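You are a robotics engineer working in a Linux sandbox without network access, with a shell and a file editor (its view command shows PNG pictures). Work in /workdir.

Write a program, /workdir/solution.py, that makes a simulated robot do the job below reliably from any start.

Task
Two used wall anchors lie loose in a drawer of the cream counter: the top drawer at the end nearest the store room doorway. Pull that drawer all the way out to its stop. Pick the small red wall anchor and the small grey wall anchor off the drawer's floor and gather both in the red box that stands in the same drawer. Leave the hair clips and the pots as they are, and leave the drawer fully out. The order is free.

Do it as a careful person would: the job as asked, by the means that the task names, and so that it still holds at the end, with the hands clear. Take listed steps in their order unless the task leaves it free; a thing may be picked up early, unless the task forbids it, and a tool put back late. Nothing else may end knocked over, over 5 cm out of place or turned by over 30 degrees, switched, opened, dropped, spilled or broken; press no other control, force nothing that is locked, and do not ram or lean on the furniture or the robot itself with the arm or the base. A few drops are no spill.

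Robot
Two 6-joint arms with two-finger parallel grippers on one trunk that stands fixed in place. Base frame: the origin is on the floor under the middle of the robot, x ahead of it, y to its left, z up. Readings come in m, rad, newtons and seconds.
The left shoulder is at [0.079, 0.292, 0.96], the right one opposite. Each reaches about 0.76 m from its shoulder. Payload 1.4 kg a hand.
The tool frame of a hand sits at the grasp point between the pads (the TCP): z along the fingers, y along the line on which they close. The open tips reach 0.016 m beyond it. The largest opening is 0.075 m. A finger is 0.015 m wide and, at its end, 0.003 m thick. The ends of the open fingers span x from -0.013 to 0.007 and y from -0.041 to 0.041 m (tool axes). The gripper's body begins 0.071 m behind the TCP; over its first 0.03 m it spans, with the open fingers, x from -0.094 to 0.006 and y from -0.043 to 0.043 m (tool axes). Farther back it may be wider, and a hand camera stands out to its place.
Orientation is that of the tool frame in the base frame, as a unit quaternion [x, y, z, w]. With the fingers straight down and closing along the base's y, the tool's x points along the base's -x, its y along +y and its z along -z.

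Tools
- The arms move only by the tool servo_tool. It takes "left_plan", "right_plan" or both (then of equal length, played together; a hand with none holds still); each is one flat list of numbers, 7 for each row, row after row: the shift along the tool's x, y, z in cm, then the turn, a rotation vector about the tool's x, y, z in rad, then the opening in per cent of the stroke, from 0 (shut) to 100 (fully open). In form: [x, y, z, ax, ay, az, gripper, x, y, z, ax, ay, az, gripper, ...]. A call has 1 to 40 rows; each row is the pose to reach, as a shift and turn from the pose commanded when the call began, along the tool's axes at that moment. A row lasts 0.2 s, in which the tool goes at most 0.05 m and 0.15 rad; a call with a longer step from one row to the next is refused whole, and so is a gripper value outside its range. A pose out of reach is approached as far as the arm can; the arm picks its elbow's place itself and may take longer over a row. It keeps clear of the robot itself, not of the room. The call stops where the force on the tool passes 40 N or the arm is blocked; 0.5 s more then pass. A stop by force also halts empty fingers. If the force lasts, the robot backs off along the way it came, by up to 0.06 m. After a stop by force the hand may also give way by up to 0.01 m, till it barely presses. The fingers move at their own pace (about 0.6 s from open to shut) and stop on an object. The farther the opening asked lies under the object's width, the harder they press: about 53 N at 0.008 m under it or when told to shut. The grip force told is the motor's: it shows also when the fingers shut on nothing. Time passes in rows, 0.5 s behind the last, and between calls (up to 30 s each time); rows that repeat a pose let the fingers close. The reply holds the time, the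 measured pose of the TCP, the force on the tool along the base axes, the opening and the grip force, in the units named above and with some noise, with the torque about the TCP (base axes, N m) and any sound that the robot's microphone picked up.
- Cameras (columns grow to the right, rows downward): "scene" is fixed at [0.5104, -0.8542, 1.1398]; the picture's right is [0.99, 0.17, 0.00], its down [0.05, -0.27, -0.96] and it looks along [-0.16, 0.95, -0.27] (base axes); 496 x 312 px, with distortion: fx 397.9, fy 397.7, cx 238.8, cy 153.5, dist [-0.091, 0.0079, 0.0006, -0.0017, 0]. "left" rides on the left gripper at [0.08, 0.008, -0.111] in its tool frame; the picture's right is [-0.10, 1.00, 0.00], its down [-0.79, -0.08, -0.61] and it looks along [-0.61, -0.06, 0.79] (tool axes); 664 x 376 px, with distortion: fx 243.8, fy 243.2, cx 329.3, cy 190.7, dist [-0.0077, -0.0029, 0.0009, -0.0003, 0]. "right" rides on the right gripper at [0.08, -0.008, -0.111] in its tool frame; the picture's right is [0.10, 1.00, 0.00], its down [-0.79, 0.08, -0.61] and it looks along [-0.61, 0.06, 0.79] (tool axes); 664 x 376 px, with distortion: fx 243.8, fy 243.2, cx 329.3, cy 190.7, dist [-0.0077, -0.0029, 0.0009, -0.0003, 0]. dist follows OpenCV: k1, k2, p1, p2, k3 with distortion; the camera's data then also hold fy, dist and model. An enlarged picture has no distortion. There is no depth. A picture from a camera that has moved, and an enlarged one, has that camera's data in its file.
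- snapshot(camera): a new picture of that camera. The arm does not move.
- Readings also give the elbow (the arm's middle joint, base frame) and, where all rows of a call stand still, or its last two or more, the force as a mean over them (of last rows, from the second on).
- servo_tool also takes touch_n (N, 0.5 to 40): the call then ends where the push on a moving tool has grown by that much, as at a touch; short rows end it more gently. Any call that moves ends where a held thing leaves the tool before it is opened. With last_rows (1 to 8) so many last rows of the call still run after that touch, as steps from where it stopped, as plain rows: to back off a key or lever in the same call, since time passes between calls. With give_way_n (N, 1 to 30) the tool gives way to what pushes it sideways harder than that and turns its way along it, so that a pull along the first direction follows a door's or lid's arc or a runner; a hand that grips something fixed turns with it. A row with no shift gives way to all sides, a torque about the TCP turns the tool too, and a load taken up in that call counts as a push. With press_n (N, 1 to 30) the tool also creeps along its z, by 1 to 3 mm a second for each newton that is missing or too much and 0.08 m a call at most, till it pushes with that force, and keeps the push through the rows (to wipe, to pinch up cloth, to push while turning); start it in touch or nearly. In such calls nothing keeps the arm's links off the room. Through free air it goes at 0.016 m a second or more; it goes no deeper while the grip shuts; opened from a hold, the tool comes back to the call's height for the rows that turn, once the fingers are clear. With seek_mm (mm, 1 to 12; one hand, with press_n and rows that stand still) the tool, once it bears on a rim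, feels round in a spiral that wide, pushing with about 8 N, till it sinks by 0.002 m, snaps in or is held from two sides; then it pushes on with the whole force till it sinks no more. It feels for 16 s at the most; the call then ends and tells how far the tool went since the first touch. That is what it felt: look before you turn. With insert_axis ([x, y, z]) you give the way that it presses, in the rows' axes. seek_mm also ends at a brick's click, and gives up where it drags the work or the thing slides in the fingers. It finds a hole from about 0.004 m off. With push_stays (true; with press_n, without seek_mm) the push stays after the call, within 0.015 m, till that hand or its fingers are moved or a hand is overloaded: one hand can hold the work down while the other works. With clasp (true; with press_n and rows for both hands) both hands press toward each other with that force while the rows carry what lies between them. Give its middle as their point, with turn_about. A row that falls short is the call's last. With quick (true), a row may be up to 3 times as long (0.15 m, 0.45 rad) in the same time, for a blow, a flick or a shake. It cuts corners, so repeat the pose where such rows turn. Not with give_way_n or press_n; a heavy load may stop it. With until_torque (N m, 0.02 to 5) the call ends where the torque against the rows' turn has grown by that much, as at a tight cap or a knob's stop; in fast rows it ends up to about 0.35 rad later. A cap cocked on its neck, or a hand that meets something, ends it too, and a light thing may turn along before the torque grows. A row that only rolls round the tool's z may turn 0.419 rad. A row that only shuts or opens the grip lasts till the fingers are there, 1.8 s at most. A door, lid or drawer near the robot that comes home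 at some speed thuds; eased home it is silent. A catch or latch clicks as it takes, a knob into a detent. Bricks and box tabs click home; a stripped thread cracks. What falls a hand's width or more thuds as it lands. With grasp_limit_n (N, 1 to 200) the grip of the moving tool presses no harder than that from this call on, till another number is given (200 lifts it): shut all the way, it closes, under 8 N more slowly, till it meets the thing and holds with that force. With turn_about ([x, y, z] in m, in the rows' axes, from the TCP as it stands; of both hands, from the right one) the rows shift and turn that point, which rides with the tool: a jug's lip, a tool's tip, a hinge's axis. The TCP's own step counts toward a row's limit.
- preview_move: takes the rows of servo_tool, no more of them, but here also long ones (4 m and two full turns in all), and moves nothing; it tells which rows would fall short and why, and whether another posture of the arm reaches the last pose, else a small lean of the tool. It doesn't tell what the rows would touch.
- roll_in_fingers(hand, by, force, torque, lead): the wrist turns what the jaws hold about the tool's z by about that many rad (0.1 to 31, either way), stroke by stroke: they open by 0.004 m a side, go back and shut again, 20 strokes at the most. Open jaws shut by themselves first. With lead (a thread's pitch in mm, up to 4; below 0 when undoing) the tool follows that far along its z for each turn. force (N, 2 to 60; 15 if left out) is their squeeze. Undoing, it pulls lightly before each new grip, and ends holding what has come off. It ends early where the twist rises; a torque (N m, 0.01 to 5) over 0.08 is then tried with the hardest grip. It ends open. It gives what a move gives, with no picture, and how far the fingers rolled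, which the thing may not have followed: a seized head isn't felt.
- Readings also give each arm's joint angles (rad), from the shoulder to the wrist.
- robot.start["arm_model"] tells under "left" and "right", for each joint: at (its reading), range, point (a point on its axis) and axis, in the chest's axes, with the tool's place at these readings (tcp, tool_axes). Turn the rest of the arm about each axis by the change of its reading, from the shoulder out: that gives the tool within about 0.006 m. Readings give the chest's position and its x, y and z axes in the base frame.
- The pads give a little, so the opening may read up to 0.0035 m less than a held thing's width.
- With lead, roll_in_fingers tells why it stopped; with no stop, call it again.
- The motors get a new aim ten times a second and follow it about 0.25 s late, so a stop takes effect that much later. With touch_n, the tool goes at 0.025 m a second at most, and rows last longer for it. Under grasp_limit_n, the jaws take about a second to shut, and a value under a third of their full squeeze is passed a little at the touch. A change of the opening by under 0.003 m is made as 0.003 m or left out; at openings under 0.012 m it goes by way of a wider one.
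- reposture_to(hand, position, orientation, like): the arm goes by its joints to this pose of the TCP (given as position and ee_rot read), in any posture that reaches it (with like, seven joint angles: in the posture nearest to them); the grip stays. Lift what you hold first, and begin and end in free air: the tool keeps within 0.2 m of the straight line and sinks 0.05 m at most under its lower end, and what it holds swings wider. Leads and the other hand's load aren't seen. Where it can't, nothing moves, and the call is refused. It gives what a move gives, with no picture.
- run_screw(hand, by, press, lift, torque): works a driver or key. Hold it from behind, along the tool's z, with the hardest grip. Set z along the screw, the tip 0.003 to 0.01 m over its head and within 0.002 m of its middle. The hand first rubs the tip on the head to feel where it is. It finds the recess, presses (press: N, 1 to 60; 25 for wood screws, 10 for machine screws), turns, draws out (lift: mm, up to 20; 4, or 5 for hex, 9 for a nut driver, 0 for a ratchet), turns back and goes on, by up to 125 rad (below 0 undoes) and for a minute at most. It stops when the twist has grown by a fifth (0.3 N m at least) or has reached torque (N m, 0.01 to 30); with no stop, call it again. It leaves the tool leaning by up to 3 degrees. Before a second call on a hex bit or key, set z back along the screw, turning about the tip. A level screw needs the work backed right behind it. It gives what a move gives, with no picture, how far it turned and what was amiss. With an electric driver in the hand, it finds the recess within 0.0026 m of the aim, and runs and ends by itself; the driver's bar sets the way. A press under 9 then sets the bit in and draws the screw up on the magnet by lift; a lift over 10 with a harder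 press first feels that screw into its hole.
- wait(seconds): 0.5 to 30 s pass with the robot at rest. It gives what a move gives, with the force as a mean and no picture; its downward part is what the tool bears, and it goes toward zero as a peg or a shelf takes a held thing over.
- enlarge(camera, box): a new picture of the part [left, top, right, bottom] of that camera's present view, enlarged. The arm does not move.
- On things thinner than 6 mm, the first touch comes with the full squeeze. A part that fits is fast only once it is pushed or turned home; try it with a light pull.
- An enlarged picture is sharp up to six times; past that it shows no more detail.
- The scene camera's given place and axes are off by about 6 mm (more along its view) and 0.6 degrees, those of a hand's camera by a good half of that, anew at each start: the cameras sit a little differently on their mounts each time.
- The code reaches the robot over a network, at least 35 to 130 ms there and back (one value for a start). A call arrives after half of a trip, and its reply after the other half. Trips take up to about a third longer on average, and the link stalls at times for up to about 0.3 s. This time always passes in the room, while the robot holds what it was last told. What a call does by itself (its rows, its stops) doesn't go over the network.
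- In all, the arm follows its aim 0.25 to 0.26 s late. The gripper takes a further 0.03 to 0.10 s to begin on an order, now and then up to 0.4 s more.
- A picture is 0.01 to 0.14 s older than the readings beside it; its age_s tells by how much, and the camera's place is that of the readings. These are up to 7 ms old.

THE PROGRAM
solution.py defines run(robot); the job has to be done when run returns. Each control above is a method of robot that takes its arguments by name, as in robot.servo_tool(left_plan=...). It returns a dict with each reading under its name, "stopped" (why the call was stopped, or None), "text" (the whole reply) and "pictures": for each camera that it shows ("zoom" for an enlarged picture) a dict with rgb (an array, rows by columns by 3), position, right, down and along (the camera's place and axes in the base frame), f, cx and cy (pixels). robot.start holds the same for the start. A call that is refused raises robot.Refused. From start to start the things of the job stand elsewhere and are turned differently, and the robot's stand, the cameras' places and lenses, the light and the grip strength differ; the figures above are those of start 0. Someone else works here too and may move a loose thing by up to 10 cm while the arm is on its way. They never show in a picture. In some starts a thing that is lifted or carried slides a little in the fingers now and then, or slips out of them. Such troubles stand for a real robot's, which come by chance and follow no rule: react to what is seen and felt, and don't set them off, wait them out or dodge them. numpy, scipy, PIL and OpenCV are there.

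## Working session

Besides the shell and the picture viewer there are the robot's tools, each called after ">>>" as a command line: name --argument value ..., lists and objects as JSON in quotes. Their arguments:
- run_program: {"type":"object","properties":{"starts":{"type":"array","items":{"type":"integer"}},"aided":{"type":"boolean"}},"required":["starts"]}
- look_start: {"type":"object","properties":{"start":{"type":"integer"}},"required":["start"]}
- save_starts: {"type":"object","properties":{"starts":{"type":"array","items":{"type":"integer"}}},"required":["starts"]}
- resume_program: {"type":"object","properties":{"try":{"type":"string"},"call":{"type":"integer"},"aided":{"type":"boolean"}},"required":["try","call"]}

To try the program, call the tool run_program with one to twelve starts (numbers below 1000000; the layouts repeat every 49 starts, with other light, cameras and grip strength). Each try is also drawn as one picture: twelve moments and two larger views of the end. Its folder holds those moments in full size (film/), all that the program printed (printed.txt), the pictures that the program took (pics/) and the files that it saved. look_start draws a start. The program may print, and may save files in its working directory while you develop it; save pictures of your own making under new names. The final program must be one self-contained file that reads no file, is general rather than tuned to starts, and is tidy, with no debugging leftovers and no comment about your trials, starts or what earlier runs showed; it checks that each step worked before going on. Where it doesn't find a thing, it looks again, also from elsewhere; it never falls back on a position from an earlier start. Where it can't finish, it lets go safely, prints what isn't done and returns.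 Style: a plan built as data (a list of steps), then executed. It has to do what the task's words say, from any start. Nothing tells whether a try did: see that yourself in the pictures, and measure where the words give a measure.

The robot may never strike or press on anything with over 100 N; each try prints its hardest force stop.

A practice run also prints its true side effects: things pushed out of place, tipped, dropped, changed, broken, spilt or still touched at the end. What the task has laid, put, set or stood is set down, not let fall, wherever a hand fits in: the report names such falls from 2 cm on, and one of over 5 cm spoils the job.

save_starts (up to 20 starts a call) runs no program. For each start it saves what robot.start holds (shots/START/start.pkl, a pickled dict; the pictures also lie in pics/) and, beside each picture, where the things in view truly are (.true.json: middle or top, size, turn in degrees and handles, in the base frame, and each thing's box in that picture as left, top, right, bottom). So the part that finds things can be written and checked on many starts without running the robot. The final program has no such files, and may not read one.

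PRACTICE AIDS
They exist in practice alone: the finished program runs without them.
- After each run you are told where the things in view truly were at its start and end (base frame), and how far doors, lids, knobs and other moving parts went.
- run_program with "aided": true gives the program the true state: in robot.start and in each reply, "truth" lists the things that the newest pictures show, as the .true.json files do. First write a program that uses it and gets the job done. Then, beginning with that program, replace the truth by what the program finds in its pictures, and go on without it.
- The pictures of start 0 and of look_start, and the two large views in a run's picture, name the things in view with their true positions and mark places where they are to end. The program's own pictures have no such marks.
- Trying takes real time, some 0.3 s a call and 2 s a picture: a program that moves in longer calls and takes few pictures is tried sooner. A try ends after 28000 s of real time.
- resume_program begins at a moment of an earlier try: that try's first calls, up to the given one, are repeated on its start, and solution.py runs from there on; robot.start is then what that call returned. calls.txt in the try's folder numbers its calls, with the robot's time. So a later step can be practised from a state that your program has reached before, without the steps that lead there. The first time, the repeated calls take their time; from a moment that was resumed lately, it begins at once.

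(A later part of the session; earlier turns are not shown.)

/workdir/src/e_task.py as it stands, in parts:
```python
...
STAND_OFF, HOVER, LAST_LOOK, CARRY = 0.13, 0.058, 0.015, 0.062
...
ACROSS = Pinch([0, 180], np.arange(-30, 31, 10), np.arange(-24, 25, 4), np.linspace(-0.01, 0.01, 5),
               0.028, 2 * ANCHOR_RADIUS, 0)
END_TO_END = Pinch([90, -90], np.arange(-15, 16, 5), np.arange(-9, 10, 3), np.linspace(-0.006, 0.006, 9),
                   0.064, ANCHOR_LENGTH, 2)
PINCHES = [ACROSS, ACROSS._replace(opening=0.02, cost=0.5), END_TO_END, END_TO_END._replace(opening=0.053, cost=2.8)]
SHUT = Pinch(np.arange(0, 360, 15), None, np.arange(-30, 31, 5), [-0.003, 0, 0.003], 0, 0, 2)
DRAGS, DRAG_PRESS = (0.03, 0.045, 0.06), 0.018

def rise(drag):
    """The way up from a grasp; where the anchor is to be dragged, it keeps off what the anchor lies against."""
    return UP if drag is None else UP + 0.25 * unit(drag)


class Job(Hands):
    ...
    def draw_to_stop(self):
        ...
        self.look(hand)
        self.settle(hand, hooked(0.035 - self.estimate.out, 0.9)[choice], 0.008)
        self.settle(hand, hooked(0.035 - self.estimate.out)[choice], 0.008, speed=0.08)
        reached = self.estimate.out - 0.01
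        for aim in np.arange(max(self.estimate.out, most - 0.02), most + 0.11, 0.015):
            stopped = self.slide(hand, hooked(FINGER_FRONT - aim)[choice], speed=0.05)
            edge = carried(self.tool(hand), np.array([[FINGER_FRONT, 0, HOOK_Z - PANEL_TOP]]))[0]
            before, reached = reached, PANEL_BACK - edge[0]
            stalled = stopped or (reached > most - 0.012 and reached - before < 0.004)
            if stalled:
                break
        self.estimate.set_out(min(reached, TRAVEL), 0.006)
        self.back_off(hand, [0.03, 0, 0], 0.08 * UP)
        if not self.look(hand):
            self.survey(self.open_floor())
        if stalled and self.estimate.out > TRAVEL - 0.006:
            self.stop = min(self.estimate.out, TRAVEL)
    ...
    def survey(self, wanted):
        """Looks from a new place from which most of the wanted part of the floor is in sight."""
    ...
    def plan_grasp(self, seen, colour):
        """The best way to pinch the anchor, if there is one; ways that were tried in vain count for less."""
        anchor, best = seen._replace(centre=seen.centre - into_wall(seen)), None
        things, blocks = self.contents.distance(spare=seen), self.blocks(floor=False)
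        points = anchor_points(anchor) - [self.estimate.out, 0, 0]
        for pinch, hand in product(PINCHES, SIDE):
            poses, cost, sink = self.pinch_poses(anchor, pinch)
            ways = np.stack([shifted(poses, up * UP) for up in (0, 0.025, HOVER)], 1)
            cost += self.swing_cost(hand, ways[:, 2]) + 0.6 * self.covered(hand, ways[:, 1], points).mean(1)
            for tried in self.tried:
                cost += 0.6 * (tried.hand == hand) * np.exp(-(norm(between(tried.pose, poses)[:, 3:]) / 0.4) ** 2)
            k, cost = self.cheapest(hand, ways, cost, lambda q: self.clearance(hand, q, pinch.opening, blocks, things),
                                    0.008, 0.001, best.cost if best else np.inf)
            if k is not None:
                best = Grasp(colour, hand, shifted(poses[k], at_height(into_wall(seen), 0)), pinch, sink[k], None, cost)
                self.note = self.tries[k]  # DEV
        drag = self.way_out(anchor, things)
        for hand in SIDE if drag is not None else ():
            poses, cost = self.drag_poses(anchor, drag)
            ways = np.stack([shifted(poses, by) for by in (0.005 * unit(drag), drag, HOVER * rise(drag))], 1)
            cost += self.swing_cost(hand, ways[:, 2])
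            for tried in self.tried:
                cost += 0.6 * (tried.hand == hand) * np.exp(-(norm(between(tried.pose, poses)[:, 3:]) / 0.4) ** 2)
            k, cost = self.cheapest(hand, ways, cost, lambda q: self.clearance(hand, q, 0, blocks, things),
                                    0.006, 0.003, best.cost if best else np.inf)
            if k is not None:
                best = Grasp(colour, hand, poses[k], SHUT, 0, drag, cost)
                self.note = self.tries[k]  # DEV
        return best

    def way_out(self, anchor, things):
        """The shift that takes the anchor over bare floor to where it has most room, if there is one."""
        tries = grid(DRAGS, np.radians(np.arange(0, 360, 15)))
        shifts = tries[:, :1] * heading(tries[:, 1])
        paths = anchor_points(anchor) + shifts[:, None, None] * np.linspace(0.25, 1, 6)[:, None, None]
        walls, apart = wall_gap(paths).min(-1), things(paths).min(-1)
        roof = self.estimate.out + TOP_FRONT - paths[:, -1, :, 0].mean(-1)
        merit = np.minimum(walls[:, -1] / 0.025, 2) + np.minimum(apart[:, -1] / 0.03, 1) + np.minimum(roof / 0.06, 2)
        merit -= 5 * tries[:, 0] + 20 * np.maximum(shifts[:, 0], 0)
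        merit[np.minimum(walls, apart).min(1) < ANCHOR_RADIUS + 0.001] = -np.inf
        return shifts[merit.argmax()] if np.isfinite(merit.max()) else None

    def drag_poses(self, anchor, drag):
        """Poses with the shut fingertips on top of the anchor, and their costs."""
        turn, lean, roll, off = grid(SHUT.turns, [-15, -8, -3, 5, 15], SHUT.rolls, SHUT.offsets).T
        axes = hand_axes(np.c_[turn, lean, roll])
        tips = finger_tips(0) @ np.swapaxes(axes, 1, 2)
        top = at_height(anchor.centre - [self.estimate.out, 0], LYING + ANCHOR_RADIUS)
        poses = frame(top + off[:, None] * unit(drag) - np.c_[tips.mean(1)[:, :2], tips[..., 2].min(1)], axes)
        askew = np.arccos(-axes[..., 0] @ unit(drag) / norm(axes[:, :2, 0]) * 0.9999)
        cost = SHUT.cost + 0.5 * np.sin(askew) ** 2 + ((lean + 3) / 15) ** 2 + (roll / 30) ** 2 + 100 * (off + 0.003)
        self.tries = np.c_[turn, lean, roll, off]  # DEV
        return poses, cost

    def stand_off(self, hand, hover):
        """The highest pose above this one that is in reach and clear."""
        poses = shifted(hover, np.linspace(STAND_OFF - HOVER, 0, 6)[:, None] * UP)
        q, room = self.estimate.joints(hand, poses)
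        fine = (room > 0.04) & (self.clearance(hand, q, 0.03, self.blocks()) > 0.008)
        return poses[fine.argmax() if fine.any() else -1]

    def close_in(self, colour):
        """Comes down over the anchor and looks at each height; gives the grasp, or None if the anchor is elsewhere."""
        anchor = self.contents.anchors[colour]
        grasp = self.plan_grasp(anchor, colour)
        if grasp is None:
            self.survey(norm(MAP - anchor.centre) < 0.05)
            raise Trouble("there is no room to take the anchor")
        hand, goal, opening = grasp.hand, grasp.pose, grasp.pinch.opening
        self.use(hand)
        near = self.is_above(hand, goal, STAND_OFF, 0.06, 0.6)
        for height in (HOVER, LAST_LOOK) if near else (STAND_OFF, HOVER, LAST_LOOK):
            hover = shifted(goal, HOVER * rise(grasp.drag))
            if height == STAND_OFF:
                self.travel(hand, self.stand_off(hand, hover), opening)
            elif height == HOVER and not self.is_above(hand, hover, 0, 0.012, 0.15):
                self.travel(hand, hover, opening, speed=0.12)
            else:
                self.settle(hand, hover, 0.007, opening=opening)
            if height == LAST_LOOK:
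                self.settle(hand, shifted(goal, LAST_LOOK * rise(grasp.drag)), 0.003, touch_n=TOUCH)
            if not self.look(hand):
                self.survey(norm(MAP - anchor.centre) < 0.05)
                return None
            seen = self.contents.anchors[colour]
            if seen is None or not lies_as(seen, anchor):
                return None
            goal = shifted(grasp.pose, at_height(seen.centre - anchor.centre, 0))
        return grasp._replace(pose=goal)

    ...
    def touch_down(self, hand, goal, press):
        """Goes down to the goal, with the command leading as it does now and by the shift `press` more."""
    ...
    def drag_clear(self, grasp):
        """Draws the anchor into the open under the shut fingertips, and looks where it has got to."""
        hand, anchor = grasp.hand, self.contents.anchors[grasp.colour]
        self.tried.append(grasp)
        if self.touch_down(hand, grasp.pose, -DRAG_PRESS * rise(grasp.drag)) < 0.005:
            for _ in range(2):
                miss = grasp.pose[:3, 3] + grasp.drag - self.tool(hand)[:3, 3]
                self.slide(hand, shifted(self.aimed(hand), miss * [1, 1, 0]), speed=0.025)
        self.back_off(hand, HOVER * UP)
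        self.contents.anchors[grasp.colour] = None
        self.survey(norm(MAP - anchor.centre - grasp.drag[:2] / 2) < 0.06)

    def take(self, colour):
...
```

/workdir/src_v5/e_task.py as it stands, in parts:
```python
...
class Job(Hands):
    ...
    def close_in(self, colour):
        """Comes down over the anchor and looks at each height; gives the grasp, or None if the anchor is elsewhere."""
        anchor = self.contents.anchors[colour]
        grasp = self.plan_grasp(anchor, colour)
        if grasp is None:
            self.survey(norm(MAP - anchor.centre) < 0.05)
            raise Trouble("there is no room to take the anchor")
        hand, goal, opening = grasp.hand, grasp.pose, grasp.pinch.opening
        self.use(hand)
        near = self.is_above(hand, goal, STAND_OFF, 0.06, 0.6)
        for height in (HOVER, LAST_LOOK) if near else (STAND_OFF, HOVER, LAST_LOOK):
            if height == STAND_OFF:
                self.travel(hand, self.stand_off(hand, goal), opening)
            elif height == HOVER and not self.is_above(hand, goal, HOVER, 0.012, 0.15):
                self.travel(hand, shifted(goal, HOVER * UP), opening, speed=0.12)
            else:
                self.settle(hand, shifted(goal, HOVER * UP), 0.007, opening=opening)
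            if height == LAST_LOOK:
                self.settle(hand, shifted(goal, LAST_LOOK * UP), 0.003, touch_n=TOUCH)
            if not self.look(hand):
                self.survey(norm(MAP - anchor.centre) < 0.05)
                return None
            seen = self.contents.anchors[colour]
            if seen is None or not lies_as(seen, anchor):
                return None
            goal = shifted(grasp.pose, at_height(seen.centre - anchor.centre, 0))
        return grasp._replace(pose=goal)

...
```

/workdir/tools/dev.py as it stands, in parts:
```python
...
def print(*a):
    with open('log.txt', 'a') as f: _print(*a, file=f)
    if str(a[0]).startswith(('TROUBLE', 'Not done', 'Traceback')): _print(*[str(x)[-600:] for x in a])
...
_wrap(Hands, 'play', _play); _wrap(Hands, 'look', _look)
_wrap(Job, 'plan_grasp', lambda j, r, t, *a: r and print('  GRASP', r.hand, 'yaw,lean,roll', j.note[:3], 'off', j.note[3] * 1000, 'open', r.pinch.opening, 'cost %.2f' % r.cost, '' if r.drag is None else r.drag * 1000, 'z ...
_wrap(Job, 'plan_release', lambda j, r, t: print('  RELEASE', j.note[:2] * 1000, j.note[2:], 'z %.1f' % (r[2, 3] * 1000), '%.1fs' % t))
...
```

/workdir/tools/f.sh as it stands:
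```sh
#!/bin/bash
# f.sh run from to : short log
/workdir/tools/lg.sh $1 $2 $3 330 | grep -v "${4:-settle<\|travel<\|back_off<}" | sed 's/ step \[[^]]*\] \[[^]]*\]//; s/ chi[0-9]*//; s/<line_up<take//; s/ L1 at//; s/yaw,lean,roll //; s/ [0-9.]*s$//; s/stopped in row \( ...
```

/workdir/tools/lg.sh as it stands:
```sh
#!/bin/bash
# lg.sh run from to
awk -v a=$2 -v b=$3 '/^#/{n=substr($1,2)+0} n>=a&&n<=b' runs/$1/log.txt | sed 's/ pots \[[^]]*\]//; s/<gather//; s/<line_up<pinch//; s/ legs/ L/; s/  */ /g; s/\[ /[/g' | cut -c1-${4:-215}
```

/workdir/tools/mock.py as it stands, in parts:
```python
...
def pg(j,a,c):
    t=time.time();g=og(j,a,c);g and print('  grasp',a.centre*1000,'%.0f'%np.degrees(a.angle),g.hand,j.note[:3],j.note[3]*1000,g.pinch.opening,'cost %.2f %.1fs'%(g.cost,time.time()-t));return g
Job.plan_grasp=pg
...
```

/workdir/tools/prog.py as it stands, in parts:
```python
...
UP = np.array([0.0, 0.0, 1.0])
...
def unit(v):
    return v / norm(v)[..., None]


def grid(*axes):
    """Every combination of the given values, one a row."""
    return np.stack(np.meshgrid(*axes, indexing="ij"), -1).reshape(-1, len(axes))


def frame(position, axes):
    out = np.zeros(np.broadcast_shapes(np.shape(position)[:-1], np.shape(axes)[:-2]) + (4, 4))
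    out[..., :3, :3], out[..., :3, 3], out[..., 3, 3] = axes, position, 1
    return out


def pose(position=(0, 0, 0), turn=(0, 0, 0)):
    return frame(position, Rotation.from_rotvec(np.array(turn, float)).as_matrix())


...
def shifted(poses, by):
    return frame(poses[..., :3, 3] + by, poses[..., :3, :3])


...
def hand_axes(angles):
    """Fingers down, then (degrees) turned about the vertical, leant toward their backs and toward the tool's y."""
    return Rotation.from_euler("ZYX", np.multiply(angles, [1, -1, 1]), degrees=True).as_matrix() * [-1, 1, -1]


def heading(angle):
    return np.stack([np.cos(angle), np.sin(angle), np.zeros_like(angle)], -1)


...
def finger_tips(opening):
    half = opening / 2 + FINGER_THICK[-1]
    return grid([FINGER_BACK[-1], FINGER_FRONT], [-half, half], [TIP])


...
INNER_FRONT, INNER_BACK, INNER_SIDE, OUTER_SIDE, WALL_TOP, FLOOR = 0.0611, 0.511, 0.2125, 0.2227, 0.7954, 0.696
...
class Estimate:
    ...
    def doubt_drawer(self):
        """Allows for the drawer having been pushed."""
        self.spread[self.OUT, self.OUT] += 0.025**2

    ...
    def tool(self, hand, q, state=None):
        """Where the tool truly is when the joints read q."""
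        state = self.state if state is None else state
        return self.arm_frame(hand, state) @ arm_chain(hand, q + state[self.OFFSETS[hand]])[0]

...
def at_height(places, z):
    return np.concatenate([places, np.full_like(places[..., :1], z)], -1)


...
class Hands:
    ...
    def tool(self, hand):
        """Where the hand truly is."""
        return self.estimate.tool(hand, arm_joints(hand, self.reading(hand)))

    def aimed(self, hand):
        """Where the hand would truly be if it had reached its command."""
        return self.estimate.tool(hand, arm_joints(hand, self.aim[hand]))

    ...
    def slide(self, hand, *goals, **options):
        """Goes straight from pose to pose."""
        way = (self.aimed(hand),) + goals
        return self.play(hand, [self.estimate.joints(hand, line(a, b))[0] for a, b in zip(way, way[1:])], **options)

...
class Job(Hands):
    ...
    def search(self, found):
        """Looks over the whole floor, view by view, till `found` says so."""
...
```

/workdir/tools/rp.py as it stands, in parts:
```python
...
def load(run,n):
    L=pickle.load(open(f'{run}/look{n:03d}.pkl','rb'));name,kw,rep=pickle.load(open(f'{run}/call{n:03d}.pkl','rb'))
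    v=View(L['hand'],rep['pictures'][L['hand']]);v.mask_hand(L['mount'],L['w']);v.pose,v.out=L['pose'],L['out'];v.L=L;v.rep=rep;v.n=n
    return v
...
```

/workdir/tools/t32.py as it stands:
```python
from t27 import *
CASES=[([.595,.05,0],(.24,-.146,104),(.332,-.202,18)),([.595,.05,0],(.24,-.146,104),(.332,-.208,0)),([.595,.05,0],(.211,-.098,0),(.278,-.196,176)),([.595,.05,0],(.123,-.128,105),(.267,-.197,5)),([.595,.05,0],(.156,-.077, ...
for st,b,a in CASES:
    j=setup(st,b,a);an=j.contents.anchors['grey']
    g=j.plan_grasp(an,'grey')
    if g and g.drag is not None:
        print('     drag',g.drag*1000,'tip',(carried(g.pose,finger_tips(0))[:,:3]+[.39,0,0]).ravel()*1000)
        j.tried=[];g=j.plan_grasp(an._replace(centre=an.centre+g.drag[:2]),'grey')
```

```bash
cd /workdir; tools/f.sh 021_start13 50 174 'travel<\|back_off<' | cut -c1-200
```

```text
#50 t146 l touch_down<lower [231.4 -135.3 720.5] lag [0.8 0.2 5.8] 0.6d F [-2.5 3.1 1.4] w 7.1 
#51 t148 l grip<let_go [231.7 -135.1 720.9] lag [1.1 0.3 6.2] 0.6d F [0.1 0.6 0.1] w 18.0 
#53 LOOK l True 140/170 out 389.3 box(240 -146 y101) TRUE out 389.9 w(236 -135 703 y13) s(240 -146 719 y104) w(332 -202 700 y18)
#55 LOOK l True 243/255 out 389.3 box(239 -146 y103) TRUE out 389.9 w(236 -135 703 y13) s(240 -146 719 y104) w(332 -202 700 y18)
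#57 LOOK l True 195/222 out 389.3 box(239 -147 y102) TRUE out 389.9 w(236 -135 703 y13) s(240 -146 719 y104) w(332 -202 700 y18)
#60 LOOK r True 249/275 out 389.3 box(239 -148 y104) grey(332 -202 y17 n1) TRUE out 389.9 w(236 -135 703 y13) s(240 -146 719 y104) w(332 -202 700 y18)
#62 LOOK r True 156/169 out 389.5 box(238 -147 y103) grey(332 -202 y17 n2) TRUE out 389.9 w(236 -135 703 y13) s(240 -146 719 y104) w(332 -202 700 y18)
 GRASP right [90. -3. -15.] off -3.0 open 0 cost 2.47 [0. 60. 0.] z 721.0
#64 LOOK r True 176/201 out 389.7 box(238 -147 y103) grey(332 -202 y17 n2) TRUE out 389.9 w(236 -135 703 y13) s(240 -146 719 y104) w(332 -202 700 y18)
#66 LOOK r True 219/227 out 389.3 box(238 -147 y103) grey(332 -202 y17 n2) TRUE out 389.9 w(236 -135 703 y13) s(240 -146 719 y104) w(332 -202 700 y18)
#67 t217 r settle<close_in [329.5 -187.6 784.3] lag [2.1 0.3 5.3] 0.7d F [1.9 0. 0.1] w 0.0 
#68 t220 r settle<close_in [330.3 -195.9 743.6] lag [2.9 2.7 7.5] 0.6d F [0.5 0.6 1.6] w 0.0 
#69 t222 r settle<close_in [327.5 -198.4 737.1] lag [2.5 2.5 7.5] 0.5d F [0.1 0.2 0.3] w 0.0 
#70 LOOK r True 130/140 out 389.2 box(238 -147 y103) grey(332 -202 y17 n2) TRUE out 389.9 w(236 -135 703 y13) s(240 -146 719 y104) w(332 -202 700 y18)
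#71 t226 r touch_down<drag_clear<take [328.8 -201.7 718.4] lag [4. 7.6 22.9] 0.8d F [-2.2 1.1 7.7] w 0.0 
#72 t231 r drag_clear<take [330.6 -162.4 711.9] lag [7.2 -12.4 16.4] 3.0d F [-3.9 -4.9 4.8] w 0.0 
#73 t234 r drag_clear<take [329.6 -142.1 711.8] lag [9.5 -12.2 16.3] 3.1d F [-5.2 -4.4 5.1] w 0.0 
#77 LOOK r True 203/215 out 389.0 box(239 -145 y105) grey(332 -197 y18 n1) TRUE out 386.7 w(236 -135 703 y13) s(240 -146 719 y104) w(332 -198 700 y18)
#79 LOOK r True 159/209 out 388.9 box(239 -146 y105) grey(334 -197 y18 n2) TRUE out 386.7 w(236 -135 703 y13) s(240 -146 719 y104) w(332 -198 700 y18)
 GRASP right [90. -3. -15.] off -3.0 open 0 cost 3.16 [-11.6 43.5 0. ] z 721.0
#81 LOOK r True 177/198 out 388.9 box(239 -146 y105) grey(334 -197 y18 n2) TRUE out 386.7 w(236 -135 703 y13) s(240 -146 719 y104) w(332 -198 700 y18)
#83 LOOK r True 222/237 out 388.4 box(239 -146 y105) grey(334 -197 y18 n2) TRUE out 386.7 w(236 -135 703 y13) s(240 -146 719 y104) w(332 -198 700 y18)
#84 t281 r settle<close_in [327.3 -182.3 783.4] lag [1.1 1.8 4.4] 0.3d F [-3.9 -1.5 0.8] w 0.0 
#85 t284 r settle<close_in [332.1 -191.6 744.6] lag [3. 2.9 8.6] 0.8d F [-1.2 -0.6 1.6] w 0.0 
#86 t286 r settle<close_in [329.5 -194. 736.5] lag [3. 2.9 7.8] 0.7d F [0.5 0.8 1.8] w 0.0 
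#87 LOOK r True 118/140 out 388.3 box(244 -148 y104) grey(334 -197 y18 n2) TRUE out 386.7 w(236 -135 703 y13) s(240 -146 719 y104) w(332 -198 700 y18)
#88 t291 r touch_down<drag_clear<take [332.7 -198.3 719.5] lag [4.6 7. 24.4] 1.2d F [-6.1 -0.2 9.2] w 0.0 
#89 t296 r drag_clear<take [324.4 -170.5 712.6] lag [10.6 -8.9 17.5] 2.7d F [-4.9 -4.1 4.8] w 0.0 
#90 t298 r drag_clear<take [320.2 -155.4 712.9] lag [12.5 -9.7 17.7] 3.4d F [-2.6 -2.8 4.3] w 0.0 
#94 LOOK l True 196/222 out 388.1 box(242 -145 y103) grey(332 -188 y18 n1) TRUE out 383.0 w(236 -135 703 y13) s(240 -146 719 y104) w(330 -189 700 y17)
#97 LOOK r True 169/202 out 388.0 box(244 -147 y103) grey(338 -189 y18 n2) TRUE out 383.0 w(236 -135 703 y13) s(240 -146 719 y104) w(330 -189 700 y17)
 GRASP right [120. -8. -5.] off 0.0 open 0 cost 3.03 [0. 30. 0.] z 721.2
#99 LOOK r True 174/217 out 388.0 box(244 -149 y101) grey(333 -188 y17 n3) TRUE out 383.0 w(236 -135 703 y13) s(240 -146 719 y104) w(330 -189 700 y17)
#101 LOOK r True 163/192 out 387.9 box(244 -146 y103) grey(333 -188 y17 n3) TRUE out 383.0 w(236 -135 703 y13) s(240 -146 719 y104) w(330 -189 700 y17)
#102 t359 r settle<close_in [332.1 -171.3 784.9] lag [2.1 0.1 5.7] 0.8d F [0.9 -0.1 1.5] w 0.0 
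#103 t362 r settle<close_in [332.2 -178.5 744. ] lag [2.2 3.6 7.8] 0.6d F [-0.4 0.5 2.3] w 0.0 
#104 t364 r settle<close_in [329.5 -182. 735.7] lag [1.3 3.2 6.1] 0.5d F [0.2 0.3 0.6] w 0.0 
#105 LOOK r True 144/163 out 387.8 box(244 -146 y103) grey(333 -188 y17 n3) TRUE out 383.0 w(236 -135 703 y13) s(240 -146 719 y104) w(330 -189 700 y17)
#106 t369 r touch_down<drag_clear<take [331. -186.1 719.6] lag [2.5 7.5 22.5] 0.8d F [-4.2 0.4 8.2] w 0.0 
#107 t372 r drag_clear<take [331.2 -177.9 719.2] lag [3.8 -14.5 22.1] 3.6d F [-7. -5.4 7.6] w 0.0 
#108 t375 r drag_clear<take [332.4 -154.2 713.7] lag [6.4 -12.8 16.6] 2.9d F [-4.9 -5.2 5. ] w 0.0 
#111 LOOK r True 134/160 out 387.7 box(244 -147 y104) grey(337 -184 y17 n1) TRUE out 381.6 w(235 -135 703 y13) s(240 -146 719 y104) w(331 -184 700 y17)
#113 LOOK r True 212/237 out 387.0 box(240 -145 y104) grey(332 -183 y17 n2) TRUE out 381.6 w(235 -135 703 y13) s(240 -146 719 y104) w(331 -184 700 y17)
 GRASP right [170. 25. -20.] off 0.0 open 0.028 cost 2.95 z 717.9
#115 LOOK r True 170/181 out 386.6 box(240 -145 y104) grey(333 -183 y17 n3) TRUE out 381.6 w(235 -135 703 y13) s(240 -146 719 y104) w(331 -184 700 y17)
#117 LOOK r True 94/100 out 386.4 box(240 -144 y104) grey(333 -183 y17 n3) TRUE out 381.6 w(235 -135 703 y13) s(240 -146 719 y104) w(331 -184 700 y17)
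#118 t417 r settle<close_in [327.4 -176.8 781.7] lag [2.1 1.3 5.9] 1.0d F [0.2 -1.2 1.2] w 27.9 
#119 t420 r settle<close_in [327.7 -176.7 739.7] lag [2.3 1.5 6.9] 0.8d F [-1.5 0.6 2.1] w 27.9 
#120 t422 r settle<close_in [326.1 -177.1 733.7] lag [2.7 2.3 6.6] 0.8d F [1. 0.2 3. ] w 27.9 
#123 LOOK r False 32/55 out 386.4 box(240 -144 y104) grey(333 -183 y17 n3) TRUE out 381.6 w(235 -135 703 y13) s(240 -146 719 y104) w(331 -184 700 y17)
#125 LOOK r True 254/277 out 386.3 box(243 -147 y106) grey(333 -183 y17 n3) TRUE out 381.6 w(235 -135 703 y13) s(240 -146 719 y104) w(331 -184 700 y17)
 GRASP right [170. 25. -20.] off 0.0 open 0.028 cost 3.01 z 717.9
#127 LOOK r True 162/171 out 385.4 box(243 -147 y106) grey(333 -183 y17 n3) TRUE out 381.6 w(235 -135 703 y13) s(240 -146 719 y104) w(331 -184 700 y17)
#129 LOOK r True 93/100 out 385.3 box(241 -146 y105) grey(333 -183 y17 n3) TRUE out 381.6 w(235 -135 703 y13) s(240 -146 719 y104) w(331 -184 700 y17)
#130 t453 r settle<close_in [324.4 -176.5 779.7] lag [-0.5 1.6 3.8] 0.6d F [-4. -3.5 0.8] w 27.9 
#131 t456 r settle<close_in [326.7 -175.2 739.4] lag [1.8 2.8 6.6] 0.7d F [0.3 0.9 1.1] w 27.9 
#132 t458 r settle<close_in [326. -177. 734.8] lag [2.6 3.5 7.5] 0.8d F [-0.5 0.7 1.5] w 27.9 
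#133 LOOK r True 50/58 out 385.3 box(241 -146 y105) grey(333 -183 y17 n3) TRUE out 381.6 w(235 -135 703 y13) s(240 -146 719 y104) w(331 -184 700 y17)
#134 t461 r touch_down<take [325.8 -177.7 716.8] lag [3.4 3.9 14.5] 0.8d F [-1. 0.4 4.1] w 27.9 
#135 t463 r grip<take [325.3 -177.7 715. ] lag [2.9 3.9 12.7] 0.6d F [-4.1 -1.4 4.5] w 14.9 
#136 t465 r grip<take [326.7 -177.9 714.7] lag [4.4 3.7 12.4] 1.0d F [-0.5 -0.5 3.4] w 6.5 
 RELEASE [-12. 0.] [15. 20. -10. 2. 0.7] z 721.4
#137 t469 r carry_to_box [320.5 -180.9 774.5] lag [-4.4 -2.8 -11.3] 1.4d F [-0.4 0. -3.1] w 6.5 
#139 LOOK r True 102/118 out 385.3 box(242 -145 y107) TRUE out 381.2 w(235 -135 703 y13) s(239 -146 719 y104) w(242 -165 762 y9)
#140 t477 r settle<lower [239.8 -157.4 777.6] lag [0. -2.8 2.2] 0.5d F [-0.9 -0.7 0.8] w 6.5 
#141 t480 r settle<lower [242.7 -154.3 742.7] lag [2.9 0.3 5.3] 0.6d F [0.7 0.8 1.2] w 6.5 
#142 t482 r settle<lower [241.4 -154.7 739. ] lag [4. 0.1 6.2] 0.6d F [-0.4 -0.5 1.9] w 6.5 
#143 t484 r touch_down<lower [239.5 -154.6 722.1] lag [3.8 0.1 7.9] 0.6d F [-0.3 -1.6 2.7] w 6.5 
#144 t486 r grip<let_go [239.3 -154.4 721.9] lag [3.6 0.3 7.7] 0.5d F [-0.9 0. 2.4] w 17.7 
#146 LOOK r True 110/125 out 385.3 box(242 -146 y107) TRUE out 381.2 w(235 -135 703 y13) s(239 -146 719 y104) w(245 -154 703 y10)
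#149 LOOK l True 251/264 out 382.0 box(238 -146 y102) TRUE out 381.2 w(235 -135 703 y13) s(239 -146 719 y104) w(245 -154 703 y10)
#151 LOOK l True 294/308 out 381.0 box(237 -146 y102) TRUE out 381.2 w(235 -135 703 y13) s(239 -146 719 y104) w(245 -154 703 y10)
#152 t518 l settle<draw_to_stop [87.4 1.6 897.3] lag [0.8 1.6 -2.7] 0.4d F [1.6 -1.1 0.8] w 0.0 
#153 t521 l settle<draw_to_stop [88.6 -0.1 826.2] lag [2. -0.1 5.2] 0.8d F [1.3 -0.1 1.6] w 0.0 
#154 t523 l draw_to_stop [59.6 1.8 818. ] lag [1. 1.8 -3. ] 0.5d F [3.7 -2. -0.8] w 0.0 
#155 t525 l draw_to_stop [58.2 1.1 818.1] lag [14.6 1.1 -2.9] 2.3d F [6.6 0. -0.2] w 0.0 
#157 LOOK l True 290/308 out 381.2 box(237 -145 y104) TRUE out 382.4 w(234 -135 703 y13) s(239 -146 719 y104) w(244 -154 703 y10)
#159 LOOK l True 292/306 out 381.2 box(236 -146 y104) TRUE out 382.4 w(234 -135 703 y13) s(239 -146 719 y104) w(244 -154 703 y10)
#160 t541 l settle<draw_to_stop [85.3 0.5 899.5] lag [-1.3 0.5 -0.5] 0.5d F [-2.8 2.1 -1.4] w 0.0 
#161 t544 l settle<draw_to_stop [87.3 -1. 825.1] lag [0.7 -1. 4.1] 0.5d F [-0.4 -1.3 0.8] w 0.0 
#162 t546 l draw_to_stop [59.2 2.6 818.1] lag [0.6 2.6 -2.9] 0.8d F [2.6 -2. -1.8] w 0.0 
#163 t548 l draw_to_stop [57.1 1.9 818.6] lag [13.5 1.9 -2.4] 2.1d F [6.6 -1.6 -1.1] w 0.3 
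#165 LOOK l True 297/308 out 382.9 box(236 -145 y104) TRUE out 383.6 w(235 -135 703 y13) s(240 -146 719 y104) w(245 -154 703 y10)
#167 LOOK l True 290/309 out 382.8 box(237 -145 y104) TRUE out 383.6 w(235 -135 703 y13) s(240 -146 719 y104) w(245 -154 703 y10)
#168 t564 l settle<draw_to_stop [87. -0.3 900.7] lag [0.4 -0.3 0.7] 0.5d F [-1.4 0. -0.4] w 0.0 
#169 t567 l settle<draw_to_stop [88.1 -0.9 825.1] lag [1.5 -0.9 4.1] 0.6d F [-0.3 -1.1 1.7] w 0.0 
#170 t569 l draw_to_stop [59.5 2.9 817.6] lag [0.9 2.9 -3.4] 0.9d F [3.9 -2.3 -1.2] w 0.0 
#171 t572 l draw_to_stop [57. 1.9 818.1] lag [13.4 1.9 -2.9] 2.3d F [6.3 -1.6 -1.6] w 0.0 
#173 LOOK l True 294/308 out 384.3 box(236 -145 y104) TRUE out 385.1 w(235 -135 703 y13) s(239 -146 719 y104) w(245 -154 703 y10)
```

```bash
cd /workdir; tools/f.sh 021_start1 46 100 'travel<' | cut -c1-200; echo; tools/f.sh 021_start7 46 75 'travel<' | cut -c1-200
```

```text
#46 t144 l settle<lower [200.7 -101.7 742.4] lag [4.3 -0.5 7.7] 0.7d F [-0.5 1.4 1.6] w 7.6 
#47 t146 l settle<lower [197.9 -101.1 735.5] lag [5.1 -0.2 7.3] 0.7d F [0. -0.5 1.9] w 7.6 
#48 t148 l touch_down<lower [194.9 -101. 716.7] lag [3.7 0. 6.3] 0.6d F [-1.2 1. 1.5] w 7.6 
#49 t150 l grip<let_go [194.5 -101.2 716.2] lag [3.3 -0.2 5.8] 0.5d F [-2.6 1.7 2. ] w 17.6 
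#50 t153 l back_off<let_go [191.5 -98.3 778.7] lag [-3.1 2.8 -10.3] 1.3d F [-0.1 0.3 -2. ] w 17.6 
#51 LOOK l True 101/157 out 387.0 box(209 -103 y2) grey(275 -197 y175 n3) TRUE out 390.0 w(194 -98 703 y90) s(212 -100 719 y0) w(272 -197 700 y175)
 GRASP right [-85. 0. 0.] off 0.0 open 0.064 cost 4.60 z 712.0
#55 LOOK r True 189/220 out 387.0 box(207 -105 y178) grey(275 -197 y175 n3) TRUE out 389.8 w(195 -98 703 y90) s(212 -100 719 y0) w(272 -197 700 y175)
#59 LOOK r True 127/147 out 387.2 box(207 -105 y178) grey(275 -197 y175 n3) TRUE out 389.9 w(194 -98 703 y90) s(212 -100 719 y0) w(272 -197 700 y175)
#60 t196 r settle<close_in [263.7 -201.3 763.4] lag [-9.9 -3.4 -6.5] 2.2d F [-8.1 -3.7 0.5] w 64.0 
#61 t198 r settle<close_in [260.3 -204.2 758.5] lag [-13.6 -4.9 -15.9] 3.3d F [-3. -1.5 -0.8] w 64.0 
#62 t200 r settle<close_in [263.4 -202.3 764.9] lag [-8.5 -4.8 -17.6] 2.5d F [5.7 2.4 -2.1] w 64.0 
#63 t203 r settle<close_in [261.4 -203.6 720.3] lag [-13.3 -6.3 -6.7] 2.7d F [-8.1 -3.5 1.6] w 64.0 
#64 t205 r settle<close_in [262.8 -203.3 724.1] lag [-13.1 -6. -8.4] 2.7d F [-0.9 0.1 1.1] w 64.0 
#65 t207 r settle<close_in [259.1 -204.1 720.4] lag [-15.5 -9.1 -14.3] 3.5d F [-4.7 -2.8 0. ] w 64.0 
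TROUBLE something holds up the right hand
 GRASP left [60. -3. -20.] off -3.0 open 0 cost 3.02 [0. 30. 0.] z 720.8
#69 LOOK l True 127/147 out 387.0 box(212 -104 y0) grey(274 -196 y177 n4) TRUE out 389.9 w(194 -98 703 y90) s(212 -100 719 y0) w(272 -197 700 y175)
#71 LOOK l True 114/138 out 387.1 box(212 -105 y0) grey(274 -196 y177 n5) TRUE out 389.9 w(194 -98 703 y90) s(212 -100 719 y0) w(272 -197 700 y175)
#72 t241 l settle<close_in [270.3 -179. 782. ] lag [0.4 0.6 3.1] 0.0d F [2.6 -0.9 0.6] w 0.0 
#73 t244 l settle<close_in [271.7 -189.7 742. ] lag [1.8 0.7 6.1] 0.3d F [-6.9 6.7 1.4] w 0.0 
#74 t246 l settle<close_in [271.9 -191.9 739.4] lag [3.5 -0.9 8.8] 0.7d F [-1.5 1.9 2.2] w 0.0 
#75 t247 l settle<close_in [268.4 -190.3 731.9] lag [1.7 -0.6 4.3] 0.3d F [3.1 -0.7 0.2] w 0.0 
#76 LOOK l True 117/123 out 387.3 box(210 -105 y0) grey(274 -196 y177 n5) TRUE out 389.9 w(194 -98 703 y90) s(212 -100 719 y0)
#77 t253 l touch_down<drag_clear<take [274.6 -200.2 718.6] lag [6.1 -2.1 20.1] 1.4d F [-8.2 7.1 5.5] w 0.0 
#78 t257 l drag_clear<take [272.4 -179.9 712.6] lag [8.4 -17.8 14. ] 4.1d F [4.5 -4.9 -0.3] w 0.0 
#79 t259 l drag_clear<take [269. -167.1 712.4] lag [7.3 -20.8 13.9] 4.3d F [4.2 -6.3 0.7] w 0.0 
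#80 t262 l back_off<drag_clear<take [265.5 -164.3 757.4] lag [-3.4 2.8 -13. ] 1.0d F [-2.8 1.7 -1. ] w 0.0 
#82 LOOK l True 231/254 out 387.3 box(198 -90 y4) grey(276 -203 y179 n1) TRUE out 389.7 w(183 -88 703 y93) s(200 -89 719 y2) w(274 -204 700 y0)
#84 LOOK l True 206/229 out 387.3 box(198 -90 y4) grey(272 -203 y179 n2) TRUE out 389.7 w(183 -88 703 y93) s(200 -89 719 y2) w(274 -204 700 y0)
 GRASP right [-90. 0. -3.] off 4.500000000000001 open 0.064 cost 5.69 z 713.8
#87 LOOK r True 185/222 out 387.2 box(196 -90 y2) grey(272 -203 y179 n2) TRUE out 389.7 s(200 -89 719 y2) w(274 -204 700 y0)
#89 LOOK r True 177/192 out 387.3 box(194 -88 y2) grey(272 -203 y179 n2) TRUE out 389.7 s(200 -89 719 y2) w(274 -204 700 y0)
#90 t312 r settle<close_in [268.1 -198.1 769.5] lag [-3.7 0.5 -2.3] 0.8d F [1.8 1.9 -0.4] w 64.0 
#91 t315 r settle<close_in [269.3 -197.5 733.6] lag [-2.5 1. 4.8] 0.9d F [-5.9 -2.6 1.1] w 64.0 
#92 t317 r settle<close_in [271.1 -197.4 729. ] lag [-2.8 1.9 4.3] 0.8d F [-6.5 -3.1 1.8] w 64.0 
#93 LOOK r True 81/100 out 387.4 box(194 -88 y2) grey(272 -203 y179 n2) TRUE out 389.7 s(200 -89 719 y2) w(274 -204 700 y0)
#94 t321 r touch_down<take [273. -197.3 710.7] lag [-1.7 3.1 6.9] 0.8d F [-8.2 -2.9 3.3] w 64.0 
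#95 t323 r grip<take [271.6 -197.6 710.3] lag [-3.1 2.9 6.4] 0.9d F [-6.9 -3.9 2.8] w 44.0 
#96 t325 r grip<take [273. -197.5 710.5] lag [-1.7 2.9 6.7] 0.8d F [5.3 3.5 2.2] w 37.2 
 RELEASE [0. -18.] [90. 10. 0. 9. 2.] z 723.9
#97 t331 r carry_to_box [267.8 -199.7 770.4] lag [-4.1 -1.2 -11.4] 1.2d F [1.1 0.8 -0.1] w 37.2 
#99 LOOK r True 98/124 out 388.2 box(194 -88 y2) TRUE out 389.3 w(182 -88 703 y93) s(200 -89 719 y2) w(202 -116 764 y3)
#100 t339 r settle<lower [194.7 -105.5 771. ] lag [-1.8 -2.8 -6.9] 1.2d F [1.6 1.1 -0.3] w 37.2 

#46 t144 l grip<let_go [118.5 -114.9 718.8] lag [1.6 -3.2 6.4] 0.7d F [0.9 -0.6 1.6] w 17.7 
#47 t147 l back_off<let_go [116.6 -112.2 781.9] lag [-1.9 2.7 -7.1] 0.9d F [1. -1.6 -1.4] w 17.7 
#48 LOOK l True 145/154 out 388.4 box(121 -128 y105) grey(267 -198 y4 n5) TRUE out 389.9 w(118 -116 703 y89) s(123 -128 719 y105) w(267 -197 700 y5)
 GRASP right [90. -3. 0.] off -3.0 open 0 cost 2.42 [0. 45. 0.] z 720.8
#51 LOOK r True 219/257 out 388.5 box(121 -131 y106) grey(267 -198 y4 n5) TRUE out 389.9 w(118 -116 703 y89) s(123 -128 719 y105) w(267 -197 700 y5)
#53 LOOK r True 188/206 out 388.4 box(121 -132 y105) grey(267 -198 y4 n5) TRUE out 389.9 w(118 -116 703 y89) s(123 -128 719 y105) w(267 -197 700 y5)
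#54 t181 r settle<close_in [270. -182.2 785.7] lag [2.5 2.2 6.9] 0.9d F [-0.5 -0.5 1.2] w 0.0 
#55 t183 r settle<close_in [267.2 -184.2 778.4] lag [1.8 2. 5.5] 0.7d F [0.1 0.9 1.6] w 0.0 
#56 t186 r settle<close_in [269.8 -192.5 742.8] lag [2.3 2.6 7. ] 0.7d F [-0.8 -0.6 2.7] w 0.0 
#57 t188 r settle<close_in [268.4 -194.3 736.6] lag [2.8 3.1 6.7] 0.7d F [-1.7 1.2 1.7] w 0.0 
#58 LOOK r True 112/131 out 388.5 box(122 -133 y104) grey(267 -198 y4 n5) TRUE out 389.9 w(118 -116 703 y89) s(123 -128 719 y105) w(267 -197 700 y5)
#59 t194 r touch_down<drag_clear<take [268.3 -200.3 717.9] lag [3.5 6.1 21.8] 0.7d F [-1.7 1.2 8. ] w 0.0 
#60 t198 r drag_clear<take [266.9 -165. 711. ] lag [2.8 -5. 14.9] 1.1d F [-5.1 -3.8 5.6] w 0.0 
#61 t201 r drag_clear<take [267.3 -161.3 711.3] lag [2.5 -12.4 15.2] 1.9d F [-4.6 -4. 4.9] w 0.0 
#62 t203 r back_off<drag_clear<take [263.8 -163.5 760.1] lag [-3.5 -2.2 -9.2] 1.1d F [2.5 1.8 -2.4] w 0.0 
#64 LOOK r True 171/183 out 388.5 box(122 -133 y104) grey(267 -183 y4 n1) TRUE out 389.8 w(119 -116 703 y89) s(123 -128 719 y105) w(267 -184 700 y5)
#66 LOOK r True 207/233 out 388.7 box(122 -129 y103) grey(266 -184 y6 n2) TRUE out 389.8 w(119 -116 703 y89) s(123 -128 719 y105) w(267 -184 700 y5)
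 GRASP right [170. 20. -16.] off 0.0 open 0.028 cost 1.89 z 717.3
#68 LOOK r True 157/167 out 388.7 box(122 -129 y103) grey(266 -183 y4 n3) TRUE out 389.8 w(119 -116 703 y89) s(123 -128 719 y105) w(267 -184 700 y5)
#70 LOOK r True 79/91 out 388.7 box(122 -129 y103) grey(266 -182 y6 n4) TRUE out 389.8 w(119 -116 703 y89) s(123 -128 719 y105) w(267 -184 700 y5)
#71 t239 r settle<close_in [261.6 -178.2 780. ] lag [0.6 -0.5 4.8] 0.6d F [-3.1 -1.8 0.5] w 27.9 
#72 t242 r settle<close_in [263.3 -176.6 738.8] lag [2.4 1.1 6.6] 0.7d F [-1.6 0.1 1.6] w 27.9 
#73 t244 r settle<close_in [262.7 -177. 734.3] lag [3.8 1.5 7.6] 0.9d F [-0.1 -1. 1.4] w 27.9 
#74 LOOK r True 55/74 out 388.7 box(122 -129 y103) grey(264 -182 y5 n5) TRUE out 389.8 w(119 -116 703 y89) s(123 -128 719 y105) w(267 -184 700 y5)
#75 t248 r touch_down<take [260.6 -177.5 715.8] lag [5. 1.7 13.7] 0.8d F [0. -0.4 4.9] w 27.9 
```

```bash
cd /workdir; tools/f.sh 021_start1 52 66 'NOTHING' | cut -c1-170; python - <<'E'
import pickle,numpy as np
np.set_printoptions(precision=3,suppress=True,linewidth=200)
for n in range(54,67):
    name,kw,rep=pickle.load(open(f'runs/021_start1/call{n:03d}.pkl','rb'))
    if name=='servo_tool':
        print(n,np.array(rep['right_joint angles']),len(kw['right_plan'])//7,np.array(kw['right_plan'][-7:]),[k for k in rep if not k.startswith(('left','right','chest','clock','text','pictures','stopped','truth'))])
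E
grep -h "draw_to_stop legs" runs/01[5-8]*/log.txt runs/020*/log.txt | grep -v "<draw" | python -c "
import sys,re,numpy as np
L=[];prev=None
for l in sys.stdin:
    m=re.search(r'lag \[\s*(\S+).*F \[\s*(\S+)',l);L.append((float(m[1]),float(m[2])))
L=np.array(L);print(np.histogram(L[:,0],bins=np.arange(0,60,3))[0]);print(np.histogram(L[:,1],bins=np.arange(0,24,2))[0])"
```

```text
#52 t168 l travel<park<close_in [-48.2 321.3 1029.7] lag [3.1 0.9 -0.3] 0.7d F [1.8 0.8 2.6] w 17.6 
#53 t176 r travel<close_in L2 at [283.8 -189.4 838.8] lag [9.2 7.9 11.2] 3.5d F [-12.5 -5.8 0.2] w 64.0 
#54 t178 r travel<close_in [276.2 -197.3 815.5] lag [1.6 0. -12.1] 0.4d F [9.4 5.5 1. ] w 64.0 
#55 LOOK r True 189/220 out 387.0 box(207 -105 y178) grey(275 -197 y175 n3) TRUE out 389.8 w(195 -98 703 y90) s(212 -100 719 y0) w(272 -197 700 y175)
#56 t188 r travel<close_in L2 at [269. -196.5 768. ] lag [-4. 1.6 -1.8] 0.6d F [-9.8 -3.7 1.1] w 64.0 
#59 LOOK r True 127/147 out 387.2 box(207 -105 y178) grey(275 -197 y175 n3) TRUE out 389.9 w(194 -98 703 y90) s(212 -100 719 y0) w(272 -197 700 y175)
#60 t196 r settle<close_in [263.7 -201.3 763.4] lag [-9.9 -3.4 -6.5] 2.2d F [-8.1 -3.7 0.5] w 64.0 
#61 t198 r settle<close_in [260.3 -204.2 758.5] lag [-13.6 -4.9 -15.9] 3.3d F [-3. -1.5 -0.8] w 64.0 
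#62 t200 r settle<close_in [263.4 -202.3 764.9] lag [-8.5 -4.8 -17.6] 2.5d F [5.7 2.4 -2.1] w 64.0 
#63 t203 r settle<close_in [261.4 -203.6 720.3] lag [-13.3 -6.3 -6.7] 2.7d F [-8.1 -3.5 1.6] w 64.0 
#64 t205 r settle<close_in [262.8 -203.3 724.1] lag [-13.1 -6. -8.4] 2.7d F [-0.9 0.1 1.1] w 64.0 
#65 t207 r settle<close_in [259.1 -204.1 720.4] lag [-15.5 -9.1 -14.3] 3.5d F [-4.7 -2.8 0. ] w 64.0 
TROUBLE something holds up the right hand
 GRASP left [60. -3. -20.] off -3.0 open 0 cost 3.02 [0. 30. 0.] z 720.8
#66 t220 r travel<park<close_in L2 at [-54.7 -526. 1046.4] lag [4.8 -2.8 16.4] 3.5d F [2.5 -2.1 2.1] w 64.0 
54 [ 0.469  1.279  0.     0.447  1.382  1.567 -1.033] 6 [ 0.899  0.97   1.048 -0.049  0.037 -0.001 85.333] []
56 [ 0.489  1.363  0.     0.452  1.304  1.559 -1.016] 24 [-1.02  -0.141  5.405 -0.01   0.009  0.001 85.333] []
60 [ 0.487  1.384  0.     0.431  1.342  1.562 -1.016] 6 [ 0.058  0.022 -0.035 -0.002  0.002 -0.004 85.333] []
61 [ 0.485  1.389  0.     0.443  1.344  1.56  -1.019] 6 [ 0.134 -0.035 -0.452  0.     0.    -0.    85.333] []
62 [ 0.485  1.386  0.     0.421  1.354  1.562 -1.019] 7 [-0.17   0.202 -0.818 -0.    -0.     0.    85.333] []
63 [ 0.485  1.415  0.     0.538  1.211  1.562 -1.019] 12 [ 0.047 -0.183  5.558  0.     0.    -0.    85.333] []
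64 [ 0.483  1.436  0.     0.483  1.246  1.562 -1.019] 6 [-0.047 -0.173 -0.544  0.     0.    -0.    85.333] []
65 [ 0.485  1.435  0.     0.499  1.244  1.562 -1.018] 6 [-0.23   0.146 -0.226 -0.    -0.     0.    85.333] []
66 [-0.606 -0.223  0.     1.763  1.506  1.611 -0.199] 40 [ 34.4    30.806 -29.712   0.115  -0.045   1.921  85.333] []
[ 0  0  0  2 90 61  1  5 40  5  0  2  1 19  9  0  0  0  0]
[  1   1  50 110  44  19  11   0   0   0   0]
```

```bash
cd /workdir; python - <<'E'
import sys,re;sys.path.insert(0,'tools'); from ed import sub
s=open('src/e_task.py').read()
a=s.index('    def drag_poses');b=s.index('    def stand_off')
s=s[:a]+'''    def drag_poses(self, anchor, drag):
        """Poses with the shut fingertips on the floor behind the anchor, and their costs."""
        turn, skew, lean, roll, off, back = grid([0, 180], np.arange(-30, 31, 10), np.arange(-20, 41, 10), np.arange(-36, 37, 6), [-0.008, 0, 0.008], [0.001, 0.003, 0.005, 0.007, 0.009]).T
        axes = hand_axes(np.c_[np.degrees(anchor.angle) + turn + skew, lean, roll])
        tips = finger_tips(0) @ np.swapaxes(axes, 1, 2)
        along = heading(anchor.angle)
        across = unit(drag - (drag @ along) * along)
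        middle = at_height(anchor.centre - [self.estimate.out, 0], FLOOR)
        reach = np.c_[tips.mean(1) @ along - off, (tips @ across).max(1) + back, tips[..., 2].min(1)]
        poses = frame(middle - reach @ [along, across, UP], axes)
        cost = SHUT.cost + (axes[..., 1] @ along / 0.4) ** 2 + ((lean - 8) / 50) ** 2 + (roll / 50) ** 2 + (off / 0.015) ** 2 + ((0.009 - back) / 0.006) ** 2
        self.tries = np.c_[turn + skew, lean, roll, off, back]  # DEV
        return poses, cost

'''+s[b:]
open('src/e_task.py','w').write(s)
sub('e','''        tries = grid(DRAGS, np.radians(np.arange(0, 360, 15)))
        shifts = tries[:, :1] * heading(tries[:, 1])
''','''        tries = grid(DRAGS, [90, -90], np.arange(-30, 31, 10))
        shifts = tries[:, :1] * heading(anchor.angle + np.radians(tries[:, 1] + tries[:, 2]))
''')
sub('e','''merit -= 5 * tries[:, 0] + 20 * np.maximum(shifts[:, 0], 0)''','''merit -= 5 * tries[:, 0] + 20 * np.maximum(shifts[:, 0] + 0.005, 0) + (tries[:, 2] / 60) ** 2''')
sub('e','''(0.005 * unit(drag), drag, HOVER * rise(drag))], 1)''','''(0.004 * unit(drag), drag, HOVER * rise(drag), drag + 0.012 * unit(drag))], 1)''')
sub('e','''0.006, 0.003, best.cost''','''0.005, 0.003, best.cost''')
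sub('e','''[-0.003, 0, 0.003], 0, 0, 2)''','''[-0.003, 0, 0.003], 0, 0, 1)''')
sub('e','''PINCHES = [ACROSS, ACROSS._replace(opening=0.02, cost=0.5), END_TO_END, END_TO_END._replace(opening=0.053, cost=2.8)]''','''PINCHES = [ACROSS, ACROSS._replace(opening=0.02, cost=0.5)]''')
sub('e','''shifted(goal, LAST_LOOK * rise(grasp.drag)), 0.003''','''shifted(goal, LAST_LOOK * UP), 0.003''')
sub('e','''        if self.touch_down(hand, grasp.pose, -DRAG_PRESS * rise(grasp.drag)) < 0.005:
''','''        miss = grasp.pose[:3, 3] - self.tool(hand)[:3, 3]
        self.slide(hand, shifted(self.aimed(hand), miss * [1, 1, 0] - 0.004 * unit(grasp.drag)), speed=0.025)
        if self.touch_down(hand, shifted(grasp.pose, -0.002 * unit(grasp.drag)), -DRAG_PRESS * UP) < 0.011:
''')
sub('e','''(0.03, 0.045, 0.06), 0.018''','''(0.02, 0.03, 0.04, 0.05), 0.008''')
sub('e','''        self.contents.anchors[grasp.colour] = None
        self.survey(norm''','''        self.contents.anchors[grasp.colour] = None
        self.estimate.doubt_drawer()
        self.survey(norm''')
sub('e','''stalled = stopped or (reached > most - 0.012 and reached - before < 0.004)''','''stalled = stopped or (reached > most - 0.012 and reached - before < 0.004 and aim > reached + 0.03)''')
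E
sed -i "s/'off', j.note\[3\] \* 1000/'off', j.note[3:] * 1000/" tools/dev.py; sed -i 's/j.note\[3\]\*1000/j.note[3:]*1000/' tools/mock.py
sed -i 's/\[.595,.05,0\],(.211,-.098,0),(.278,-.196,176)/[.645,.1,0],(.212,-.1,0),(.272,-.197,175)/' tools/t32.py
tools/build.sh tools/dev.py; export OMP_NUM_THREADS=1; python tools/t32.py
```

```text
  grasp [ 332. -202.] 18 right [  0.  20. -36.] [8. 7.] 0 cost 2.72 4.5s
     drag [-7.  49.5  0. ] tip [ 347.6 -209.4  703.1  347.3 -204.4  699.8  337.8 -212.6  699.3  337.4 -207.6  696. ]
  grasp [ 325.  -152.5] 18 right [-10.  20.  -4.] [0.] 0.028 cost 0.79 1.4s
  grasp [ 272. -197.] 175 right [180.  25. -20.] [-5.] 0.02 cost 4.68 5.9s
  grasp [ 267. -197.] 5 right [  0.  10. -30.] [0. 9.] 0 cost 1.67 4.8s
     drag [-10.4  38.6   0. ] tip [ 273.4 -210.7  700.9  273.4 -205.5  697.9  262.6 -211.6  699.   262.6 -206.4  696. ]
  grasp [ 256.6 -158.4] 5 right [ 0. 10. -4.] [0.] 0.028 cost 0.27 1.5s
  grasp [ 215. -200.] 175 right [190.  10. -30.] [0. 5.] 0 cost 2.22 6.8s
     drag [-3.5 39.8  0. ] tip [ 219.6 -210.7  700.9  219.7 -205.4  697.9  208.8 -211.6  699.   208.9 -206.4  696. ]
  grasp [ 211.5 -160.2] 175 right [180.  15.  -4.] [0.] 0.028 cost 0.33 1.4s
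  grasp [ 211. -188.] 166 right [200.  10. -24.] [0. 9.] 0 cost 2.15 3.6s
     drag [-3.1 29.8  0. ] tip [ 213.2 -203.3  700.3  213.  -197.8  697.9  202.4 -204.4  698.4  202.3 -198.9  696. ]
  grasp [ 207.9 -158.2] 166 right [190.  10.  -4.] [0.] 0.028 cost 0.63 1.4s
```

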